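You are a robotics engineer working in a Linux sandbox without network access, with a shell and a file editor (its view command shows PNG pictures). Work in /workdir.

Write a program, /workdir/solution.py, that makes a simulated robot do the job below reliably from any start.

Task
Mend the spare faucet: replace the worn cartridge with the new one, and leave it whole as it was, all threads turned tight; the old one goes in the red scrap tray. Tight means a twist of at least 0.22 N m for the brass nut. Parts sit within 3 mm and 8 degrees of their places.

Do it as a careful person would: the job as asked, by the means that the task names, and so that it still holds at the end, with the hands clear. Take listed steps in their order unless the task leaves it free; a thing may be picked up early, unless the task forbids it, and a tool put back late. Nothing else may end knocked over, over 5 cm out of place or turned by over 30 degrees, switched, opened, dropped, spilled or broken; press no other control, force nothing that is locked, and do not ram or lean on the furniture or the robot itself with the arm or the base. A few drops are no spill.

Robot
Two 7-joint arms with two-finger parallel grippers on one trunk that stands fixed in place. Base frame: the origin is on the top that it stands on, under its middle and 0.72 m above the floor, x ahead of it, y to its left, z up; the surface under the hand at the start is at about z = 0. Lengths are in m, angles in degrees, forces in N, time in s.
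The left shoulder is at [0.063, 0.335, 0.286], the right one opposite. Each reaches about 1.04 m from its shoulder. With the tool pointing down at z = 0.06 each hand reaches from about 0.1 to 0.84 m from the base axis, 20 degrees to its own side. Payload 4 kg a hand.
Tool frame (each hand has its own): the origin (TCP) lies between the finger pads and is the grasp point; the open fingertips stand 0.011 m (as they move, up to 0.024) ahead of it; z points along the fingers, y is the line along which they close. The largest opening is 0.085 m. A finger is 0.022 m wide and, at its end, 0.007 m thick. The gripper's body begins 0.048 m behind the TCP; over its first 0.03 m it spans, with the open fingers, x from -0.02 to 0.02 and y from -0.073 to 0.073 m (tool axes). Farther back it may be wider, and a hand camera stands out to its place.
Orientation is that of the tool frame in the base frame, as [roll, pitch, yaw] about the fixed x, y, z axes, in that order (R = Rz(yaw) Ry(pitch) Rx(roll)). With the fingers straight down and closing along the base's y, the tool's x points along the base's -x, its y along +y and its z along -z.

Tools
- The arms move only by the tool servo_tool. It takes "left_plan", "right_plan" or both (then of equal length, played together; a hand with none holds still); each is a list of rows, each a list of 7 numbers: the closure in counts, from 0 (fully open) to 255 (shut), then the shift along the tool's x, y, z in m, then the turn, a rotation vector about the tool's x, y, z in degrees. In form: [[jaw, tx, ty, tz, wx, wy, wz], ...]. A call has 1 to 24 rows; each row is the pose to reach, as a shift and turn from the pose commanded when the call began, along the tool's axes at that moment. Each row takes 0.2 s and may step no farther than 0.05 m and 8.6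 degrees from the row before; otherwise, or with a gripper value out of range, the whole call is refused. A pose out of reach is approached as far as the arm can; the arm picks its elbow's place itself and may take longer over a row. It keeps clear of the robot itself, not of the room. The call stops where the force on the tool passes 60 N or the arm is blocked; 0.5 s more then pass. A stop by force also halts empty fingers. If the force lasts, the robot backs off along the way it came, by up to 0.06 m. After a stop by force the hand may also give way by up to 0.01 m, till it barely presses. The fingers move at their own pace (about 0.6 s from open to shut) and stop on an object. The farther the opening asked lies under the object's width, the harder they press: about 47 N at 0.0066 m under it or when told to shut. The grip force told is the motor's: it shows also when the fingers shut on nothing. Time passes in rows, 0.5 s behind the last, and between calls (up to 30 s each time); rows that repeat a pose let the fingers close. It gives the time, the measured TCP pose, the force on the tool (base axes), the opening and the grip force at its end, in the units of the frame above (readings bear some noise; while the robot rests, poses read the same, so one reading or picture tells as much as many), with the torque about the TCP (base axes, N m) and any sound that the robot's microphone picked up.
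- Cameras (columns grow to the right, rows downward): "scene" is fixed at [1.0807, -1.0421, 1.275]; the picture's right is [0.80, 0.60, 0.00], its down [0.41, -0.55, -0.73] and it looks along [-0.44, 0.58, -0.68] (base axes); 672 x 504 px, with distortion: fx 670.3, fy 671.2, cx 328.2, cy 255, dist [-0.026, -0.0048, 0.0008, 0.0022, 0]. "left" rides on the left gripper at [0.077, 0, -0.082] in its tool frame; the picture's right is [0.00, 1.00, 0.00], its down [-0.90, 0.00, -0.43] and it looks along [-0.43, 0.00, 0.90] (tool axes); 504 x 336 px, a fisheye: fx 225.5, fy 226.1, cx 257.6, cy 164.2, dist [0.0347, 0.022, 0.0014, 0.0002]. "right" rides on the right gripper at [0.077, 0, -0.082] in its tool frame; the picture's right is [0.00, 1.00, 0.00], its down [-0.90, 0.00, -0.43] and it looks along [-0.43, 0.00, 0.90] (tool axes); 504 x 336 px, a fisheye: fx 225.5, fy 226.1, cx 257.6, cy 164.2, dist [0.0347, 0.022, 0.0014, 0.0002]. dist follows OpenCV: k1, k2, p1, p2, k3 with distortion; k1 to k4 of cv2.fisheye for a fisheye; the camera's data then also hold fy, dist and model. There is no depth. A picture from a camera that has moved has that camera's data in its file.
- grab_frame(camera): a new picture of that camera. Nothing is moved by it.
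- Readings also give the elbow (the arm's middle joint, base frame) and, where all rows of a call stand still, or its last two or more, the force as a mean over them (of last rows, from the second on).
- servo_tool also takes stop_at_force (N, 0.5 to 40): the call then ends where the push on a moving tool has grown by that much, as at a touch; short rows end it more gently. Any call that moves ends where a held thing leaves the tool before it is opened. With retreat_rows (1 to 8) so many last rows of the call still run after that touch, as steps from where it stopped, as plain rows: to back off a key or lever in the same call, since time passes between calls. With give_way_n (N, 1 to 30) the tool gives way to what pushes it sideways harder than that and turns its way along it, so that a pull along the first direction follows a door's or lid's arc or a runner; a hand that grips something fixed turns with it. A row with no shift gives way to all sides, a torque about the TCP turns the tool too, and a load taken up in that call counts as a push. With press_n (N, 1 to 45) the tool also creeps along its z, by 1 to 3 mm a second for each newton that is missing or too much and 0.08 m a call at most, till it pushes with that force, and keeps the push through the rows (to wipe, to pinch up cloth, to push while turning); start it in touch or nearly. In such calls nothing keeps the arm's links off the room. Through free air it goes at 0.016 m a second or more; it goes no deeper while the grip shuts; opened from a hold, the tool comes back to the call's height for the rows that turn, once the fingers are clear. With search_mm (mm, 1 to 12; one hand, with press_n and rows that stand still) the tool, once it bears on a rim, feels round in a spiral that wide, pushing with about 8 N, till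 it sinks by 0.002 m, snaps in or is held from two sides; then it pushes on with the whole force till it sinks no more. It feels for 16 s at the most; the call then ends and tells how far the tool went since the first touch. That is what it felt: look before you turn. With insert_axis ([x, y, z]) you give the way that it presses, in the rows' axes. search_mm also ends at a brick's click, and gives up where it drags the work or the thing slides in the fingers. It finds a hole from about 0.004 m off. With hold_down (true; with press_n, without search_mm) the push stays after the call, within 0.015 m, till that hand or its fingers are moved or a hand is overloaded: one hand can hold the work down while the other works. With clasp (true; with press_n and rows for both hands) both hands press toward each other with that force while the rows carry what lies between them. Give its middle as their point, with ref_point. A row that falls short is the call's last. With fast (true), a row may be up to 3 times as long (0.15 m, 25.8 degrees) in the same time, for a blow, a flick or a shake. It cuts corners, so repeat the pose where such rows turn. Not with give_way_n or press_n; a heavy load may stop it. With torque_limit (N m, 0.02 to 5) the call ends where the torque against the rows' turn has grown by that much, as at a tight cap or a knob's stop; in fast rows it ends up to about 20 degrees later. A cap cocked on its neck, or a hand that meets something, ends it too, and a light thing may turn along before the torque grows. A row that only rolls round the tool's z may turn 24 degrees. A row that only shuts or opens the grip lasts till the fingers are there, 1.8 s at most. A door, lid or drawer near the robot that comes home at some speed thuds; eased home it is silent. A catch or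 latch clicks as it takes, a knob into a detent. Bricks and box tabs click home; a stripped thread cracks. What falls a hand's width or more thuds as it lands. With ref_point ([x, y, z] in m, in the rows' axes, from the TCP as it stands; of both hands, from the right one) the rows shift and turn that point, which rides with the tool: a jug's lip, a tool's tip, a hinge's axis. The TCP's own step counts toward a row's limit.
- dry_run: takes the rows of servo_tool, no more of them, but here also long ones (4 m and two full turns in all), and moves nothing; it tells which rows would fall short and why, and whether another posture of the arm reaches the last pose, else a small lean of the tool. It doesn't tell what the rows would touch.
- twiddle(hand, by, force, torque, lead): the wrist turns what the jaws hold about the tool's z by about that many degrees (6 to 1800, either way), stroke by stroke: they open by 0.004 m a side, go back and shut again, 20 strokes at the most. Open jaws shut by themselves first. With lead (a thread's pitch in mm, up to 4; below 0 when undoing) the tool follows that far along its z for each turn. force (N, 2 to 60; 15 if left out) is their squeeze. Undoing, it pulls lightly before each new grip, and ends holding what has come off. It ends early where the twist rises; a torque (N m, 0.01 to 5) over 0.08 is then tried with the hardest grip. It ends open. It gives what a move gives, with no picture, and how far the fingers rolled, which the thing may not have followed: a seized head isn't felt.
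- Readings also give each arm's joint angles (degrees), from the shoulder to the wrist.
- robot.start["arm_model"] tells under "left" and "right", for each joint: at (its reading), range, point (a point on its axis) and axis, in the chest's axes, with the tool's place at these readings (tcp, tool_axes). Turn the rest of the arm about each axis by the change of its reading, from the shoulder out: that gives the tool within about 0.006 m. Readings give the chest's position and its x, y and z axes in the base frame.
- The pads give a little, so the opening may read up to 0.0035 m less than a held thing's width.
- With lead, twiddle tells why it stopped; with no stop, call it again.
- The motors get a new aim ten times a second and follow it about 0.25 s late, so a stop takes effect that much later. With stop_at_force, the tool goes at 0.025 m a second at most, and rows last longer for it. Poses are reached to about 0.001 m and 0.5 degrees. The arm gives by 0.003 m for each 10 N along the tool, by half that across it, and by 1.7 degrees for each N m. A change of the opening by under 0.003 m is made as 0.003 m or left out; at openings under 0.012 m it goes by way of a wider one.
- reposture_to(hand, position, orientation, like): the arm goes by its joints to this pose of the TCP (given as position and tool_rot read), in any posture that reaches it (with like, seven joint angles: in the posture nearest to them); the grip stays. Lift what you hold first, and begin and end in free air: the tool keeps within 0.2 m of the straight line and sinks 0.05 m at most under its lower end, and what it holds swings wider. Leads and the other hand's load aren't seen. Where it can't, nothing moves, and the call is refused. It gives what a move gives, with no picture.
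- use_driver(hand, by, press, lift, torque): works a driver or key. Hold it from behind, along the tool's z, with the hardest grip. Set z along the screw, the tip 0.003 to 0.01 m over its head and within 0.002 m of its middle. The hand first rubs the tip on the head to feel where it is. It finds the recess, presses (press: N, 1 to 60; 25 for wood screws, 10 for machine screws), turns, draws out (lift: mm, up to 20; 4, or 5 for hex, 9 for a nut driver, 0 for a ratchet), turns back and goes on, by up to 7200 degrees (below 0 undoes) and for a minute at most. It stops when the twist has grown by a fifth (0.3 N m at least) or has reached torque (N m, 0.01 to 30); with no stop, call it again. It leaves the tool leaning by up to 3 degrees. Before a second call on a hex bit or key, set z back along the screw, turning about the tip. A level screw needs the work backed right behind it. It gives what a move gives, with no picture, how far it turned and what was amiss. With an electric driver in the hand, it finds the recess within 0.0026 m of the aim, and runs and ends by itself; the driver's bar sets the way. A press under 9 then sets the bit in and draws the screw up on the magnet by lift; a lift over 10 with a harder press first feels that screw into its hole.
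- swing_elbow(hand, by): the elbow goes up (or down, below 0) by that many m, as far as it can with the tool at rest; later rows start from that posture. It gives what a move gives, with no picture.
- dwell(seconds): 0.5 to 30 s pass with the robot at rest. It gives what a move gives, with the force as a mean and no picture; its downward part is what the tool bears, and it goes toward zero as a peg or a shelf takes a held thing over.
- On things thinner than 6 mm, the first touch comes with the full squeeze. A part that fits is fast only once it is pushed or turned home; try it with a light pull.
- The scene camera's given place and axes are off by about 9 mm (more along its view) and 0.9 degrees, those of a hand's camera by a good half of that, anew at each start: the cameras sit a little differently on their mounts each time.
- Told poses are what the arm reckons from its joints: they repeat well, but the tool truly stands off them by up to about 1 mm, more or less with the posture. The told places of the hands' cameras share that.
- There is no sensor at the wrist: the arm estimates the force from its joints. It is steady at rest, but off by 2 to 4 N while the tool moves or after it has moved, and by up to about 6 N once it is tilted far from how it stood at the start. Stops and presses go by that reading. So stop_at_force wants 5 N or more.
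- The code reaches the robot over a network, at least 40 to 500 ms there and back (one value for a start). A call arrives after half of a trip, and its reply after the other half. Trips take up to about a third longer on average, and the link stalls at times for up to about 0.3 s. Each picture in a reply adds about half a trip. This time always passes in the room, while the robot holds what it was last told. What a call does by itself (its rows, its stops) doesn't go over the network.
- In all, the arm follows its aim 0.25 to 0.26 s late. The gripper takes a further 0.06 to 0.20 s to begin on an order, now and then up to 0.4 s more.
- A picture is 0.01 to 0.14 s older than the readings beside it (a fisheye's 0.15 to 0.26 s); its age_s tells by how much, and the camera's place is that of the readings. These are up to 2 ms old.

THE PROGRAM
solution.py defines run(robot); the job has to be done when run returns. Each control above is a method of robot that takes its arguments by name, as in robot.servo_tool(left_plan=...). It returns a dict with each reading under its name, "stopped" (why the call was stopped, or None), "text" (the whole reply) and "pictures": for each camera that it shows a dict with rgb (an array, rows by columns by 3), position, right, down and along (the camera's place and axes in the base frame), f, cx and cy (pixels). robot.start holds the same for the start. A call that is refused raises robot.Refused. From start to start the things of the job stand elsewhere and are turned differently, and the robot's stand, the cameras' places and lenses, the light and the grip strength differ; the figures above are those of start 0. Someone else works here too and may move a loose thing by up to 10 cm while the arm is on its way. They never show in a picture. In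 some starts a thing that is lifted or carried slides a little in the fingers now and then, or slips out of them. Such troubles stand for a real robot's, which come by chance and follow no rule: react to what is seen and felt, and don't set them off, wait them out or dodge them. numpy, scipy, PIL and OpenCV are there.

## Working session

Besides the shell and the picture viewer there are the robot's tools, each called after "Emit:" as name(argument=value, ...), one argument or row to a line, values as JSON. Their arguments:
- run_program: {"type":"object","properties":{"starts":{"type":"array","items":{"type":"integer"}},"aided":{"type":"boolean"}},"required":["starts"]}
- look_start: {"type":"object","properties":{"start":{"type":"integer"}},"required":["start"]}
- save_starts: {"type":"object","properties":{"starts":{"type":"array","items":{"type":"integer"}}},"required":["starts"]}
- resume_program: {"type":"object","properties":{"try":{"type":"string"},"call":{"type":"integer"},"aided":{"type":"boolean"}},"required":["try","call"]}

Start 0 reads:
time_s: 0.0
left_position: [0.4572, 0.0503, 0.4086]
left_tool_rot: [180.0, 0.0, 180.0]
left_wrist_force: [0.0, 0.0, 0.0]
left_moment: [0.0, 0.0, 0.0]
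left_grip_width: 0.0851
left_finger_force: 0.1
left_joint angles: [31.9, 24.9, -5.8, 56.1, 2.5, 99.1, 143.2]
left_elbow: [0.2129, 0.241, 0.6681]
right_position: [0.3737, -0.3352, 0.3901]
right_tool_rot: [-180.0, 0.0, -180.0]
right_wrist_force: [0.0, 0.0, 0.0]
right_moment: [-0.01, -0.01, 0.0]
right_grip_width: 0.0851
right_finger_force: 0.1
right_joint angles: [-107.4, -17.0, -81.1, 89.9, -16.7, 92.7, -154.1]
right_elbow: [0.0879, -0.2039, 0.686]
chest position: [0.0, 0.0, 0.2858]
chest axes: [[1.0, 0.0, 0.0], [0.0, 1.0, 0.0], [0.0, 0.0, 1.0]]
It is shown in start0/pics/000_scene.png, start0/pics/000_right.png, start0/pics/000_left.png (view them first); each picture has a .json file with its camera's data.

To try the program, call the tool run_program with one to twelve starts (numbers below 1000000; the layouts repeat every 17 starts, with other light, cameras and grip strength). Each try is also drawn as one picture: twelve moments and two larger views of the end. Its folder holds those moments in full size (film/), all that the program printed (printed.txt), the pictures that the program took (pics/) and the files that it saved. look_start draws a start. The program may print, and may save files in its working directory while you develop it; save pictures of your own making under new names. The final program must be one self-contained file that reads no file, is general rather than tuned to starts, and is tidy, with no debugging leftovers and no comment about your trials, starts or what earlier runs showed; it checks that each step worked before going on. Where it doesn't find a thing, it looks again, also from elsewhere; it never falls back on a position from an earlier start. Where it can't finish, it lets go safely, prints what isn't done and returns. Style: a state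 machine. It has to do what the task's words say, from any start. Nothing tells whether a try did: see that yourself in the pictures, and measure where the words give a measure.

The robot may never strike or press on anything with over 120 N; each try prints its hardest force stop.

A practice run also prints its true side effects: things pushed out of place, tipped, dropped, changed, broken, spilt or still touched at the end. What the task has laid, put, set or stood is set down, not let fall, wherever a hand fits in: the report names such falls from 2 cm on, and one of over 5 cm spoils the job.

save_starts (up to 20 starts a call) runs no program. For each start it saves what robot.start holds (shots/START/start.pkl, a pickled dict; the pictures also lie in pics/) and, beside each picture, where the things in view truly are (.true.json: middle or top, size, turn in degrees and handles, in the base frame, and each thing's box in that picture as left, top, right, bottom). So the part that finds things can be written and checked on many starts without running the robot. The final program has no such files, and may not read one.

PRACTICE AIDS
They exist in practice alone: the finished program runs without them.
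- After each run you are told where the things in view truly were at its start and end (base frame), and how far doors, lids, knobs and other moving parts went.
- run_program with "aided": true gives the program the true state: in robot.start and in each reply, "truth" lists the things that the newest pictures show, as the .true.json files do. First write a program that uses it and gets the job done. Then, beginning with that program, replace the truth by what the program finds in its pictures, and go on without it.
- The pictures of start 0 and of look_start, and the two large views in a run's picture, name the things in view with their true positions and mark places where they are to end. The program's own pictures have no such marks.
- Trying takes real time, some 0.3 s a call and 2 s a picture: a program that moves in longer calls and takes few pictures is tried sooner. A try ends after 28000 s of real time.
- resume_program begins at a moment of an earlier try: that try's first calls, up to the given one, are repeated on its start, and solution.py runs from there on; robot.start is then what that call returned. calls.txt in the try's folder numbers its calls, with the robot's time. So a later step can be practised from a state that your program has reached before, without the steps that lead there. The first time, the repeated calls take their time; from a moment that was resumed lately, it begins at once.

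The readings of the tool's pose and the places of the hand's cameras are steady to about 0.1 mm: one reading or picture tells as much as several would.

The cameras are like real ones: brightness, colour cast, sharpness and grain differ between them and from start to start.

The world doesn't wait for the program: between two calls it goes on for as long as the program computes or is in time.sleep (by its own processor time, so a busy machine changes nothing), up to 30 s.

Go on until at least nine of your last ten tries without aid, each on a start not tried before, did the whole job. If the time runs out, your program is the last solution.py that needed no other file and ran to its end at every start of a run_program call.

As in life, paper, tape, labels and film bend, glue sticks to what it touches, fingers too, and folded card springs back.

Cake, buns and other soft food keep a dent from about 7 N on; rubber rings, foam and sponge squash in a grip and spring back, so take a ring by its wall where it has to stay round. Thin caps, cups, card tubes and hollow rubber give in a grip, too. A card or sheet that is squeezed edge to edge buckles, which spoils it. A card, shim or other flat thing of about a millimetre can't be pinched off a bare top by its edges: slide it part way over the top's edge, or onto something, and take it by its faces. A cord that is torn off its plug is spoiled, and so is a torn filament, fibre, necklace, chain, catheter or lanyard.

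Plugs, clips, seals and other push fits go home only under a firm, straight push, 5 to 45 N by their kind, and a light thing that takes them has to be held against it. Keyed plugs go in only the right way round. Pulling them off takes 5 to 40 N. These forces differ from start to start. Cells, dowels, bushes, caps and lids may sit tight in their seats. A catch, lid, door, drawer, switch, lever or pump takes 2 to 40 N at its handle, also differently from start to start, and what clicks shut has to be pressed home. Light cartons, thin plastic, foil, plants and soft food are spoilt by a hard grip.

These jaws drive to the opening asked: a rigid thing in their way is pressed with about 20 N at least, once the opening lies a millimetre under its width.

```bash
cd /workdir; ls -laR . | head -50; cat start0/pics/*.json; nproc; free -g; python3 -V
```

```text
.:
total 16
drwxr-xr-x  4 agent agent 4096 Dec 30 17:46 .
drwxr-xr-x 22 root  root  4096 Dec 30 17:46 ..
drwxr-xr-x  2 agent agent 4096 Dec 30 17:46 pics
drwxr-xr-x  3 agent agent 4096 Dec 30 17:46 start0

./pics:
total 8
drwxr-xr-x 2 agent agent 4096 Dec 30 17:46 .
drwxr-xr-x 4 agent agent 4096 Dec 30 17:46 ..

./start0:
total 12
drwxr-xr-x 3 agent agent 4096 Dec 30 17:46 .
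drwxr-xr-x 4 agent agent 4096 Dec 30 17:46 ..
drwxr-xr-x 2 agent agent 4096 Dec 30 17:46 pics

./start0/pics:
total 1048
drwxr-xr-x 2 agent agent   4096 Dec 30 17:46 .
drwxr-xr-x 3 agent agent   4096 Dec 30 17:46 ..
-rw-r--r-- 1 agent agent    265 Jan  1  1970 000_left.json
-rw-r--r-- 1 agent agent 262037 Jan  1  1970 000_left.png
-rw-r--r-- 1 agent agent    271 Jan  1  1970 000_right.json
-rw-r--r-- 1 agent agent 249042 Jan  1  1970 000_right.png
-rw-r--r-- 1 agent agent    275 Jan  1  1970 000_scene.json
-rw-r--r-- 1 agent agent 539787 Jan  1  1970 000_scene.png
{"position": [0.38, 0.0505, 0.49], "right": [0.0004, 1.0, -0.0005], "down": [0.9033, -0.0002, 0.429], "along": [0.429, -0.0007, -0.9033], "f": 225.5, "cx": 257.6, "cy": 164.2, "fy": 226.1, "dist": [0.0347, 0.022, 0.0014, 0.0002], "model": "fisheye", "age_s": 0.178}{"position": [0.2961, -0.3355, 0.4722], "right": [0.0007, 1.0, -0.0009], "down": [0.9037, -0.0003, 0.4283], "along": [0.4283, -0.0011, -0.9037], "f": 225.5, "cx": 257.6, "cy": 164.2, "fy": 226.1, "dist": [0.0347, 0.022, 0.0014, 0.0002], "model": "fisheye", "age_s": 0.21}{"position": [1.0807, -1.0421, 1.275], "right": [0.7983, 0.6022, 0.0], "down": [0.4123, -0.5466, -0.7288], "along": [-0.4389, 0.5819, -0.6847], "f": 670.3, "cx": 328.2, "cy": 255.0, "fy": 671.2, "dist": [-0.026, -0.0048, 0.0008, 0.0022, 0], "model": "radial", "age_s": 0.044}2
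               total        used        free      shared  buff/cache   available
Mem:               3           0           3           0           0           3
Swap:              0           0           0
Python 3.13.15
```

View /workdir/start0/pics/000_scene.png

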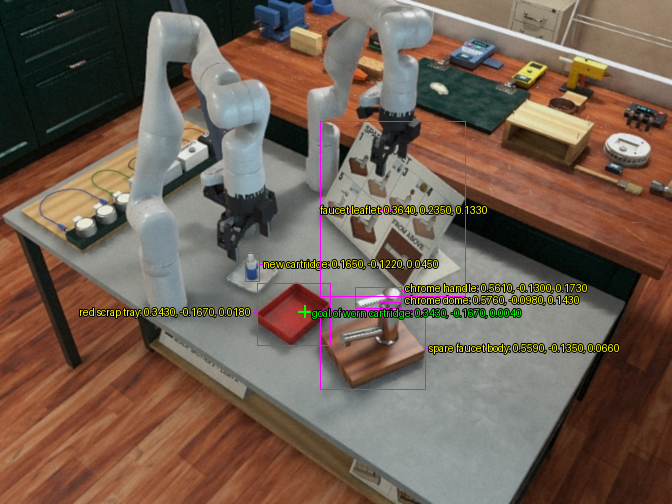

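View /workdir/start0/pics/000_right.png

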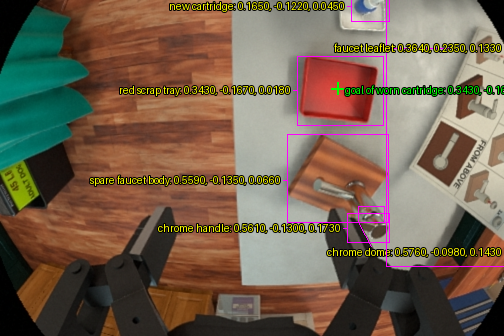

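View /workdir/start0/pics/000_left.png

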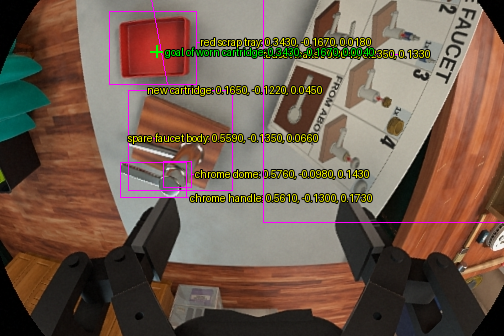

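Emit:
save_starts(
  starts=[0,1,2,3,4,5,6,7,8,9,10,11,12,13,14,15,16],
)

```text
shots/0: start.pkl, pics/000_scene.true.json, pics/000_right.true.json, pics/000_left.true.json
shots/1: start.pkl, pics/000_scene.true.json, pics/000_right.true.json, pics/000_left.true.json
shots/2: start.pkl, pics/000_scene.true.json, pics/000_right.true.json, pics/000_left.true.json
shots/3: start.pkl, pics/000_scene.true.json, pics/000_right.true.json, pics/000_left.true.json
shots/4: start.pkl, pics/000_scene.true.json, pics/000_right.true.json, pics/000_left.true.json
shots/5: start.pkl, pics/000_scene.true.json, pics/000_right.true.json, pics/000_left.true.json
shots/6: start.pkl, pics/000_scene.true.json, pics/000_right.true.json, pics/000_left.true.json
shots/7: start.pkl, pics/000_scene.true.json, pics/000_right.true.json, pics/000_left.true.json
shots/8: start.pkl, pics/000_scene.true.json, pics/000_right.true.json, pics/000_left.true.json
shots/9: start.pkl, pics/000_scene.true.json, pics/000_right.true.json, pics/000_left.true.json
shots/10: start.pkl, pics/000_scene.true.json, pics/000_right.true.json, pics/000_left.true.json
shots/11: start.pkl, pics/000_scene.true.json, pics/000_right.true.json, pics/000_left.true.json
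shots/12: start.pkl, pics/000_scene.true.json, pics/000_right.true.json, pics/000_left.true.json
shots/13: start.pkl, pics/000_scene.true.json, pics/000_right.true.json, pics/000_left.true.json
shots/14: start.pkl, pics/000_scene.true.json, pics/000_right.true.json, pics/000_left.true.json
shots/15: start.pkl, pics/000_scene.true.json, pics/000_right.true.json, pics/000_left.true.json
shots/16: start.pkl, pics/000_scene.true.json, pics/000_right.true.json, pics/000_left.true.json
```

```bash
cd /workdir; ls shots/0 shots/0/pics; cat shots/0/pics/000_scene.true.json; echo; python3 -c "
import pickle
d=pickle.load(open('shots/0/start.pkl','rb'))
for k,v in d.items():
    if k=='pictures':
        for c,p in v.items(): print(c,{a:(b if a!='rgb' else b.shape) for a,b in p.items()})
    else: print(k,repr(v))
"; pip list 2>/dev/null
```

```text
shots/0:
pics
start.pkl

shots/0/pics:
000_left.json
000_left.png
000_left.true.json
000_right.json
000_right.png
000_right.true.json
000_scene.json
000_scene.png
000_scene.true.json
{"time_s": 0.0, "things": [{"name": "spare faucet body", "centre": [0.559, -0.135, 0.066], "size": [0.16, 0.2, 0.132], "yaw": -25.0, "tilt": 0, "foot_top_z": [0.0, 0.132], "box": [320, 310, 425, 389]}, {"name": "new cartridge", "centre": [0.165, -0.122, 0.045], "size": [0.037, 0.035, 0.082], "yaw": 6.0, "tilt": 0, "foot_top_z": [0.004, 0.086], "box": [245, 253, 259, 281]}, {"name": "chrome dome", "centre": [0.576, -0.098, 0.143], "size": [0.05, 0.05, 0.022], "yaw": -25.0, "tilt": 0, "foot_top_z": [0.132, 0.155], "box": [379, 302, 401, 316]}, {"name": "chrome handle", "centre": [0.561, -0.13, 0.173], "size": [0.042, 0.113, 0.035], "yaw": -25.0, "tilt": 0, "foot_top_z": [0.156, 0.19], "box": [355, 287, 401, 308]}, {"name": "fct scrap", "top": [0.343, -0.167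, 0.004], "size": [0.144, 0.114], "yaw": 87.0}, {"name": "faucet leaflet", "centre": [0.364, 0.235, 0.133], "size": [0.42, 0.193, 0.265], "yaw": -20.0, "tilt": 0, "foot_top_z": [0.0, 0.265], "box": [320, 121, 465, 296]}, {"name": "red scrap tray", "centre": [0.343, -0.167, 0.018], "size": [0.15, 0.12, 0.035], "yaw": 87.0, "tilt": 0, "foot_top_z": [0.0, 0.035], "box": [257, 283, 330, 345]}]}
stopped None
text 'time_s: 0.0\nleft_position: [0.4572, 0.0503, 0.4086]\nleft_tool_rot: [180.0, 0.0, 180.0]\nleft_wrist_force: [0.0, 0.0, 0.0]\nleft_moment: [0.0, 0.0, 0.0]\nleft_grip_width: 0.0851\nleft_finger_force: 0.1\nleft_joint angles: [31.9, 24.9, -5.8, 56.1, 2.5, 99.1, 143.2]\nleft_elbow: [0.2129, 0.241, 0.6681]\nright_position: [0.3737, -0.3352, 0.3901]\nright_tool_rot: [-180.0, 0.0, -180.0]\nright_wrist_force: [0.0, 0.0, 0.0]\nright_moment: [-0.01, -0.01, 0.0]\nright_grip_width: 0.0851\nright_finger_force: 0.1\nright_joint angles: [-107.4, -17.0, -81.1, 89.9, -16.7, 92.7, -154.1]\nright_elbow: [0.0879, -0.2039, 0.686]\nchest position: [0.0, 0.0, 0.2858]\nchest axes: [[1.0, 0.0, 0.0], [0.0, 1.0, 0.0], [0.0, 0.0, 1.0]]'
time_s 0.0
left_position [0.4572, 0.0503, 0.4086]
left_tool_rot [180.0, 0.0, 180.0]
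left_wrist_force [0.0, 0.0, 0.0]
left_moment [0.0, 0.0, 0.0]
left_grip_width 0.0851
left_finger_force 0.1
left_joint angles [31.9, 24.9, -5.8, 56.1, 2.5, 99.1, 143.2]
left_elbow [0.2129, 0.241, 0.6681]
right_position [0.3737, -0.3352, 0.3901]
right_tool_rot [-180.0, 0.0, -180.0]
right_wrist_force [0.0, 0.0, 0.0]
right_moment [-0.01, -0.01, 0.0]
right_grip_width 0.0851
right_finger_force 0.1
right_joint angles [-107.4, -17.0, -81.1, 89.9, -16.7, 92.7, -154.1]
right_elbow [0.0879, -0.2039, 0.686]
chest position [0.0, 0.0, 0.2858]
chest axes [[1.0, 0.0, 0.0], [0.0, 1.0, 0.0], [0.0, 0.0, 1.0]]
scene {'position': array([ 1.0807, -1.0421,  1.275 ]), 'right': array([0.7983, 0.6022, 0.    ]), 'down': array([ 0.4123, -0.5466, -0.7288]), 'along': array([-0.4389,  0.5819, -0.6847]), 'f': 670.3, 'cx': 328.2, 'cy': 255.0, 'fy': 671.2, 'dist': array([-0.026 , -0.0048,  0.0008,  0.0022,  0.    ]), 'model': 'radial', 'age_s': 0.044, 'rgb': (504, 672, 3)}
right {'position': array([ 0.2961, -0.3355,  0.4722]), 'right': array([ 7.e-04,  1.e+00, -9.e-04]), 'down': array([ 9.037e-01, -3.000e-04,  4.283e-01]), 'along': array([ 0.4283, -0.0011, -0.9037]), 'f': 225.5, 'cx': 257.6, 'cy': 164.2, 'fy': 226.1, 'dist': array([0.0347, 0.022 , 0.0014, 0.0002]), 'model': 'fisheye', 'age_s': 0.21, 'rgb': (336, 504, 3)}
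left {'position': array([0.38  , 0.0505, 0.49  ]), 'right': array([ 4.e-04,  1.e+00, -5.e-04]), 'down': array([ 9.033e-01, -2.000e-04,  4.290e-01]), 'along': array([ 4.290e-01, -7.000e-04, -9.033e-01]), 'f': 225.5, 'cx': 257.6, 'cy': 164.2, 'fy': 226.1, 'dist': array([0.0347, 0.022 , 0.0014, 0.0002]), 'model': 'fisheye', 'age_s': 0.178, 'rgb': (336, 504, 3)}
arm_model {'left': {'at': [31.87, 24.87, -5.82, 56.08, 2.48, 99.14, 143.2], 'range': [[-175.0, 175.0], [-126.0, 126.0], [-175.0, 175.0], [2.0, 145.0], [-175.0, 175.0], [-117.0, 117.0], [-175.0, 175.0]], 'point': [[0.06, 0.33, -0.1283], [0.0628, 0.3346, 0.0], [0.1413, 0.2933, 0.1909], [0.2126, 0.2415, 0.382], [0.3736, 0.1132, 0.4155], [0.4573, 0.0505, 0.4323], [0.4572, 0.0503, 0.2649]], 'axis': [[0.0, 0.0, -1.0], [0.528, 0.8492, 0.0], [0.3571, -0.2221, 0.9073], [0.6035, 0.7962, -0.0427], [0.7909, -0.5909, 0.1591], [0.5985, 0.8011, 0.0001], [0.0003, -0.0001, -1.0]], 'slides': [False, False, False, False, False, False, False], 'tcp': [0.4573, 0.0503, 0.1228], 'tool_axes': [[-1.0, -0.0007, -0.0003], [-0.0007, 1.0, -0.0001], [0.0003, -0.0001, -1.0]]}, 'right': {'at': [-107.38, -16.95, -81.09, 89.85, -16.74, 92.74, -154.11], 'range': [[-175.0, 175.0], [-126.0, 126.0], [-175.0, 175.0], [2.0, 145.0], [-175.0, 175.0], [-117.0, 117.0], [-175.0, 175.0]], 'point': [[0.06, -0.33, -0.1283], [0.0549, -0.3284, 0.0], [0.0671, -0.2679, 0.2013], [0.0882, -0.2039, 0.4007], [0.2783, -0.2893, 0.4088], [0.3735, -0.3353, 0.4138], [0.3735, -0.3352, 0.2464]], 'axis': [[0.0, 0.0, 1.0], [0.9544, -0.2987, 0.0], [-0.0871, -0.2783, -0.9565], [0.4301, 0.8556, -0.2881], [-0.8988, 0.4358, -0.0476], [0.4363, 0.8998, -0.0004], [0.0004, 0.0003, 1.0]], 'slides': [False, False, False, False, False, False, False], 'tcp': [0.3735, -0.3353, 0.1043], 'tool_axes':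 [[-1.0, -0.0005, 0.0004], [-0.0005, 1.0, -0.0003], [-0.0004, -0.0003, -1.0]]}}
```

```bash
cd /workdir; python3 -c "
import pickle,json
import numpy as np
from PIL import Image
ims=[]
for s in range(17):
    d=pickle.load(open(f'shots/{s}/start.pkl','rb'))
    print(s,'L',d['left_position'],d['left_tool_rot'],'R',d['right_position'],d['right_tool_rot'],d['chest position'], d['pictures']['scene']['position'])
    T={}
    for c in ['scene','left','right']:
        for t in json.load(open(f'shots/{s}/pics/000_{c}.true.json'))['things']: T[t['name']]=t
    for n,t in T.items(): print('    ',n,t.get('centre',t.get('top')),t['size'],t['yaw'],t.get('foot_top_z'))
    ims.append(d['pictures']['scene']['rgb'])
for k in range(3):
    sub=ims[k*6:k*6+6]
    while len(sub)<6: sub.append(np.zeros_like(ims[0]))
    Image.fromarray(np.vstack([np.hstack(sub[:3]),np.hstack(sub[3:])])).save(f'/tmp/sc{k}.png')
"
```

```text
0 L [0.4572, 0.0503, 0.4086] [180.0, 0.0, 180.0] R [0.3737, -0.3352, 0.3901] [-180.0, 0.0, -180.0] [0.0, 0.0, 0.2858] [ 1.0807 -1.0421  1.275 ]
     spare faucet body [0.559, -0.135, 0.066] [0.16, 0.2, 0.132] -25.0 [0.0, 0.132]
     new cartridge [0.165, -0.122, 0.045] [0.037, 0.035, 0.082] 6.0 [0.004, 0.086]
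     chrome dome [0.576, -0.098, 0.143] [0.05, 0.05, 0.022] -25.0 [0.132, 0.155]
     chrome handle [0.561, -0.13, 0.173] [0.042, 0.113, 0.035] -25.0 [0.156, 0.19]
     fct scrap [0.343, -0.167, 0.004] [0.144, 0.114] 87.0 None
     faucet leaflet [0.364, 0.235, 0.133] [0.42, 0.193, 0.265] -20.0 [0.0, 0.265]
     red scrap tray [0.343, -0.167, 0.018] [0.15, 0.12, 0.035] 87.0 [0.0, 0.035]
1 L [0.4537, -0.0741, 0.3597] [180.0, 0.0, 180.0] R [0.4121, -0.4718, 0.4173] [-179.9, 0.0, -179.9] [-0.0001, 0.0, 0.2858] [-0.6518 -1.6195  1.4961]
     spare faucet body [0.253, -0.237, 0.066] [0.16, 0.2, 0.132] -57.0 [0.0, 0.132]
     new cartridge [0.18, 0.22, 0.045] [0.037, 0.035, 0.082] -94.0 [0.004, 0.086]
     chrome dome [0.286, -0.215, 0.143] [0.05, 0.05, 0.022] -57.0 [0.132, 0.155]
     chrome handle [0.257, -0.234, 0.173] [0.042, 0.113, 0.035] -57.0 [0.156, 0.19]
     fct scrap [0.158, 0.052, 0.004] [0.144, 0.114] -23.0 None
     faucet leaflet [0.549, -0.047, 0.133] [0.42, 0.193, 0.265] -78.0 [0.0, 0.265]
2 L [0.4598, 0.0102, 0.3957] [-179.9, 0.1, -180.0] R [0.4499, -0.4205, 0.3903] [180.0, 0.0, -179.9] [0.0, 0.0001, 0.2858] [-0.6774 -0.6944  1.5004]
     spare faucet body [0.208, -0.156, 0.066] [0.16, 0.2, 0.132] -86.0 [0.0, 0.132]
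     new cartridge [0.171, 0.217, 0.045] [0.037, 0.035, 0.082] -104.0 [0.004, 0.086]
     chrome dome [0.248, -0.153, 0.143] [0.05, 0.05, 0.022] -86.0 [0.132, 0.155]
     chrome handle [0.212, -0.155, 0.173] [0.042, 0.113, 0.035] -86.0 [0.156, 0.19]
     fct scrap [0.136, 0.059, 0.004] [0.144, 0.114] -85.0 None
     faucet leaflet [0.494, 0.084, 0.133] [0.42, 0.193, 0.265] -105.0 [0.0, 0.265]
3 L [0.3659, 0.0873, 0.3556] [180.0, 0.0, -180.0] R [0.4047, -0.2184, 0.3632] [180.0, 0.1, -180.0] [0.0001, -0.0, 0.2856] [ 1.1973 -0.3689  1.0632]
     spare faucet body [0.631, -0.067, 0.066] [0.16, 0.2, 0.132] -27.0 [0.0, 0.132]
     new cartridge [0.226, -0.117, 0.045] [0.037, 0.035, 0.082] -6.0 [0.004, 0.086]
     chrome dome [0.649, -0.031, 0.143] [0.05, 0.05, 0.022] -27.0 [0.132, 0.155]
     chrome handle [0.633, -0.062, 0.173] [0.042, 0.113, 0.035] -27.0 [0.156, 0.19]
     fct scrap [0.408, -0.14, 0.004] [0.144, 0.114] 99.0 None
     faucet leaflet [0.461, 0.246, 0.133] [0.42, 0.193, 0.265] 5.0 [0.0, 0.265]
     red scrap tray [0.408, -0.14, 0.018] [0.15, 0.12, 0.035] 99.0 [0.0, 0.035]
     white spares tray [0.224, -0.117, 0.006] [0.1, 0.1, 0.012] -6.0 [0.0, 0.012]
4 L [0.4305, 0.4136, 0.3583] [180.0, -0.1, 179.9] R [0.3726, -0.051, 0.3345] [180.0, -0.1, 180.0] [-0.0, 0.0, 0.286] [1.0666 0.5279 0.6295]
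     spare faucet body [0.249, 0.138, 0.066] [0.16, 0.2, 0.132] -107.0 [0.0, 0.132]
     new cartridge [0.735, 0.121, 0.045] [0.037, 0.035, 0.082] -159.0 [0.004, 0.086]
     chrome dome [0.288, 0.126, 0.143] [0.05, 0.05, 0.022] -107.0 [0.132, 0.155]
     chrome handle [0.254, 0.137, 0.173] [0.042, 0.113, 0.035] -107.0 [0.156, 0.19]
     fct scrap [0.471, 0.165, 0.004] [0.144, 0.114] -90.0 None
     faucet leaflet [0.441, -0.201, 0.133] [0.42, 0.193, 0.265] 170.0 [0.0, 0.265]
     red scrap tray [0.471, 0.165, 0.018] [0.15, 0.12, 0.035] -90.0 [0.0, 0.035]
5 L [0.3687, 0.0742, 0.3531] [180.0, 0.1, -180.0] R [0.3418, -0.1567, 0.4412] [-180.0, 0.1, -180.0] [0.0003, 0.0, 0.2858] [ 1.0936 -0.27    0.7873]
     spare faucet body [0.692, -0.097, 0.066] [0.16, 0.2, 0.132] 35.0 [0.0, 0.132]
     new cartridge [0.232, -0.127, 0.045] [0.037, 0.035, 0.082] -3.0 [0.004, 0.086]
     chrome dome [0.669, -0.064, 0.143] [0.05, 0.05, 0.022] 35.0 [0.132, 0.155]
     chrome handle [0.689, -0.093, 0.173] [0.042, 0.113, 0.035] 35.0 [0.156, 0.19]
     fct scrap [0.411, -0.035, 0.004] [0.144, 0.114] 170.0 None
     faucet leaflet [0.488, 0.236, 0.133] [0.42, 0.193, 0.265] -1.0 [0.0, 0.265]
     red scrap tray [0.411, -0.035, 0.018] [0.15, 0.12, 0.035] 170.0 [0.0, 0.035]
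     white spares tray [0.23, -0.127, 0.006] [0.1, 0.1, 0.012] -3.0 [0.0, 0.012]
6 L [0.3709, 0.0658, 0.4017] [-180.0, -0.1, -179.8] R [0.3524, -0.2952, 0.3755] [-180.0, 0.0, 180.0] [0.0001, 0.0001, 0.2857] [-0.0275 -0.4916  0.8225]
     spare faucet body [0.227, -0.124, 0.066] [0.16, 0.2, 0.132] -137.0 [0.0, 0.132]
     new cartridge [0.189, 0.321, 0.045] [0.037, 0.035, 0.082] -78.0 [0.004, 0.086]
     chrome dome [0.254, -0.153, 0.143] [0.05, 0.05, 0.022] -137.0 [0.132, 0.155]
     chrome handle [0.23, -0.127, 0.173] [0.042, 0.113, 0.035] -137.0 [0.156, 0.19]
     fct scrap [0.155, 0.144, 0.004] [0.144, 0.114] -36.0 None
     faucet leaflet [0.547, -0.01, 0.133] [0.42, 0.193, 0.265] -76.0 [0.0, 0.265]
7 L [0.4276, 0.3349, 0.3828] [180.0, 0.1, -180.0] R [0.3731, -0.0484, 0.397] [180.0, 0.0, -180.0] [-0.0001, -0.0, 0.2856] [1.056  0.3129 0.7735]
     spare faucet body [0.334, 0.098, 0.066] [0.16, 0.2, 0.132] 166.0 [0.0, 0.132]
     new cartridge [0.752, 0.124, 0.045] [0.037, 0.035, 0.082] 159.0 [0.004, 0.086]
     chrome dome [0.325, 0.059, 0.143] [0.05, 0.05, 0.022] 166.0 [0.132, 0.155]
     chrome handle [0.333, 0.094, 0.173] [0.042, 0.113, 0.035] 166.0 [0.156, 0.19]
     fct scrap [0.552, 0.144, 0.004] [0.144, 0.114] -33.0 None
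     faucet leaflet [0.552, -0.198, 0.133] [0.42, 0.193, 0.265] 176.0 [0.0, 0.265]
     red scrap tray [0.552, 0.144, 0.018] [0.15, 0.12, 0.035] -33.0 [0.0, 0.035]
8 L [0.3596, 0.1094, 0.355] [-180.0, -0.1, 179.9] R [0.4729, -0.2683, 0.3394] [-180.0, 0.1, 179.9] [-0.0001, -0.0002, 0.2858] [-0.389  -0.376   0.9728]
     spare faucet body [0.617, -0.032, 0.066] [0.16, 0.2, 0.132] 6.0 [0.0, 0.132]
     new cartridge [0.204, -0.12, 0.045] [0.037, 0.035, 0.082] -2.0 [0.004, 0.086]
     chrome dome [0.613, 0.008, 0.143] [0.05, 0.05, 0.022] 6.0 [0.132, 0.155]
     chrome handle [0.617, -0.027, 0.173] [0.042, 0.113, 0.035] 6.0 [0.156, 0.19]
     fct scrap [0.338, -0.174, 0.004] [0.144, 0.114] -91.0 None
     faucet leaflet [0.484, 0.227, 0.133] [0.42, 0.193, 0.265] -3.0 [0.0, 0.265]
     red scrap tray [0.338, -0.174, 0.018] [0.15, 0.12, 0.035] -91.0 [0.0, 0.035]
     white spares tray [0.202, -0.12, 0.006] [0.1, 0.1, 0.012] -2.0 [0.0, 0.012]
9 L [0.3749, -0.0302, 0.444] [180.0, 0.0, -180.0] R [0.4628, -0.5338, 0.3349] [180.0, 0.0, 180.0] [0.0, 0.0001, 0.2858] [-0.4303 -1.1411  0.6682]
     spare faucet body [0.266, -0.196, 0.066] [0.16, 0.2, 0.132] -67.0 [0.0, 0.132]
     new cartridge [0.186, 0.199, 0.045] [0.037, 0.035, 0.082] -120.0 [0.004, 0.086]
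     chrome dome [0.303, -0.18, 0.143] [0.05, 0.05, 0.022] -67.0 [0.132, 0.155]
     chrome handle [0.27, -0.194, 0.173] [0.042, 0.113, 0.035] -67.0 [0.156, 0.19]
     fct scrap [0.186, 0.023, 0.004] [0.144, 0.114] -161.0 None
     faucet leaflet [0.565, -0.052, 0.133] [0.42, 0.193, 0.265] -96.0 [0.0, 0.265]
10 L [0.3604, 0.1082, 0.3551] [179.9, 0.1, -180.0] R [0.3261, -0.1879, 0.3968] [-180.0, 0.0, 179.9] [-0.0001, 0.0, 0.2856] [ 0.7729 -0.7002  0.7407]
     spare faucet body [0.691, -0.137, 0.066] [0.16, 0.2, 0.132] -12.0 [0.0, 0.132]
     new cartridge [0.204, -0.114, 0.045] [0.037, 0.035, 0.082] 1.0 [0.004, 0.086]
     chrome dome [0.699, -0.098, 0.143] [0.05, 0.05, 0.022] -12.0 [0.132, 0.155]
     chrome handle [0.692, -0.132, 0.173] [0.042, 0.113, 0.035] -12.0 [0.156, 0.19]
     fct scrap [0.362, -0.125, 0.004] [0.144, 0.114] 119.0 None
     faucet leaflet [0.497, 0.192, 0.133] [0.42, 0.193, 0.265] -18.0 [0.0, 0.265]
     red scrap tray [0.362, -0.125, 0.018] [0.15, 0.12, 0.035] 119.0 [0.0, 0.035]
     white spares tray [0.203, -0.114, 0.006] [0.1, 0.1, 0.012] 1.0 [0.0, 0.012]
11 L [0.3647, 0.0916, 0.4073] [-180.0, 0.1, 179.9] R [0.3965, -0.2334, 0.3667] [179.9, 0.0, -180.0] [0.0001, 0.0001, 0.2857] [-0.136  -0.3681  0.7318]
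     spare faucet body [0.597, -0.124, 0.066] [0.16, 0.2, 0.132] 41.0 [0.0, 0.132]
     new cartridge [0.173, -0.121, 0.045] [0.037, 0.035, 0.082] -17.0 [0.004, 0.086]
     chrome dome [0.571, -0.094, 0.143] [0.05, 0.05, 0.022] 41.0 [0.132, 0.155]
     chrome handle [0.594, -0.121, 0.173] [0.042, 0.113, 0.035] 41.0 [0.156, 0.19]
     fct scrap [0.331, -0.04, 0.004] [0.144, 0.114] 76.0 None
     faucet leaflet [0.491, 0.223, 0.133] [0.42, 0.193, 0.265] 6.0 [0.0, 0.265]
     red scrap tray [0.331, -0.04, 0.018] [0.15, 0.12, 0.035] 76.0 [0.0, 0.035]
     white spares tray [0.172, -0.12, 0.006] [0.1, 0.1, 0.012] -17.0 [0.0, 0.012]
12 L [0.3629, 0.0997, 0.4243] [179.8, 0.0, 179.5] R [0.4554, -0.2965, 0.3572] [-180.0, 0.0, 180.0] [-0.0, -0.0001, 0.2859] [ 1.0792 -0.4229  0.6142]
     spare faucet body [0.675, -0.105, 0.066] [0.16, 0.2, 0.132] 3.0 [0.0, 0.132]
     new cartridge [0.142, -0.111, 0.045] [0.037, 0.035, 0.082] -1.0 [0.004, 0.086]
     chrome dome [0.672, -0.065, 0.143] [0.05, 0.05, 0.022] 3.0 [0.132, 0.155]
     chrome handle [0.675, -0.1, 0.173] [0.042, 0.113, 0.035] 3.0 [0.156, 0.19]
     fct scrap [0.311, -0.075, 0.004] [0.144, 0.114] 121.0 None
     faucet leaflet [0.437, 0.158, 0.133] [0.42, 0.193, 0.265] 4.0 [0.0, 0.265]
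     red scrap tray [0.311, -0.075, 0.018] [0.15, 0.12, 0.035] 121.0 [0.0, 0.035]
13 L [0.3585, 0.2878, 0.3384] [-180.0, -0.1, 179.6] R [0.3614, -0.1047, 0.3732] [-180.0, 0.0, 179.9] [-0.0, 0.0002, 0.2858] [0.9987 0.2513 0.8372]
     spare faucet body [0.252, 0.062, 0.066] [0.16, 0.2, 0.132] 148.0 [0.0, 0.132]
     new cartridge [0.7, 0.12, 0.045] [0.037, 0.035, 0.082] 156.0 [0.004, 0.086]
     chrome dome [0.231, 0.028, 0.143] [0.05, 0.05, 0.022] 148.0 [0.132, 0.155]
     chrome handle [0.25, 0.058, 0.173] [0.042, 0.113, 0.035] 148.0 [0.156, 0.19]
     fct scrap [0.512, 0.142, 0.004] [0.144, 0.114] 77.0 None
     faucet leaflet [0.513, -0.23, 0.133] [0.42, 0.193, 0.265] 166.0 [0.0, 0.265]
     red scrap tray [0.512, 0.142, 0.018] [0.15, 0.12, 0.035] 77.0 [0.0, 0.035]
14 L [0.4596, -0.0112, 0.3882] [-180.0, 0.0, -180.0] R [0.3851, -0.4984, 0.3715] [-180.0, 0.0, -180.0] [0.0002, -0.0, 0.286] [-0.5062  0.1735  1.0145]
     spare faucet body [0.396, -0.493, 0.066] [0.16, 0.2, 0.132] -69.0 [0.0, 0.132]
     new cartridge [0.064, -0.106, 0.045] [0.037, 0.035, 0.082] -44.0 [0.004, 0.086]
     chrome dome [0.433, -0.479, 0.143] [0.05, 0.05, 0.022] -69.0 [0.132, 0.155]
     chrome handle [0.4, -0.492, 0.173] [0.042, 0.113, 0.035] -69.0 [0.156, 0.19]
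     fct scrap [0.23, -0.183, 0.004] [0.144, 0.114] -62.0 None
     faucet leaflet [0.402, 0.047, 0.133] [0.42, 0.193, 0.265] -52.0 [0.0, 0.265]
15 L [0.4601, -0.0113, 0.4031] [180.0, 0.0, 179.9] R [0.3368, -0.3132, 0.4004] [-179.9, 0.0, 179.6] [-0.0001, -0.0, 0.2859] [-0.3149 -0.323   0.7652]
     spare faucet body [0.55, -0.233, 0.066] [0.16, 0.2, 0.132] -10.0 [0.0, 0.132]
     new cartridge [0.07, -0.125, 0.045] [0.037, 0.035, 0.082] -19.0 [0.004, 0.086]
     chrome dome [0.557, -0.193, 0.143] [0.05, 0.05, 0.022] -10.0 [0.132, 0.155]
     chrome handle [0.551, -0.228, 0.173] [0.042, 0.113, 0.035] -10.0 [0.156, 0.19]
     fct scrap [0.3, -0.076, 0.004] [0.144, 0.114] -113.0 None
     faucet leaflet [0.464, 0.237, 0.133] [0.42, 0.193, 0.265] -2.0 [0.0, 0.265]
     red scrap tray [0.3, -0.076, 0.018] [0.15, 0.12, 0.035] -113.0 [0.0, 0.035]
16 L [0.4597, 0.0081, 0.3597] [-179.9, 0.0, 179.9] R [0.3743, -0.2677, 0.3684] [-180.0, 0.1, 179.9] [-0.0002, 0.0001, 0.286] [ 0.8385 -0.3994  0.8371]
     spare faucet body [0.562, -0.172, 0.066] [0.16, 0.2, 0.132] -29.0 [0.0, 0.132]
     new cartridge [0.078, -0.129, 0.045] [0.037, 0.035, 0.082] -10.0 [0.004, 0.086]
     chrome dome [0.581, -0.137, 0.143] [0.05, 0.05, 0.022] -29.0 [0.132, 0.155]
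     chrome handle [0.564, -0.168, 0.173] [0.042, 0.113, 0.035] -29.0 [0.156, 0.19]
     fct scrap [0.257, -0.119, 0.004] [0.144, 0.114] 133.0 None
     faucet leaflet [0.445, 0.139, 0.133] [0.42, 0.193, 0.265] -6.0 [0.0, 0.265]
     red scrap tray [0.257, -0.119, 0.018] [0.15, 0.12, 0.035] 133.0 [0.0, 0.035]
```

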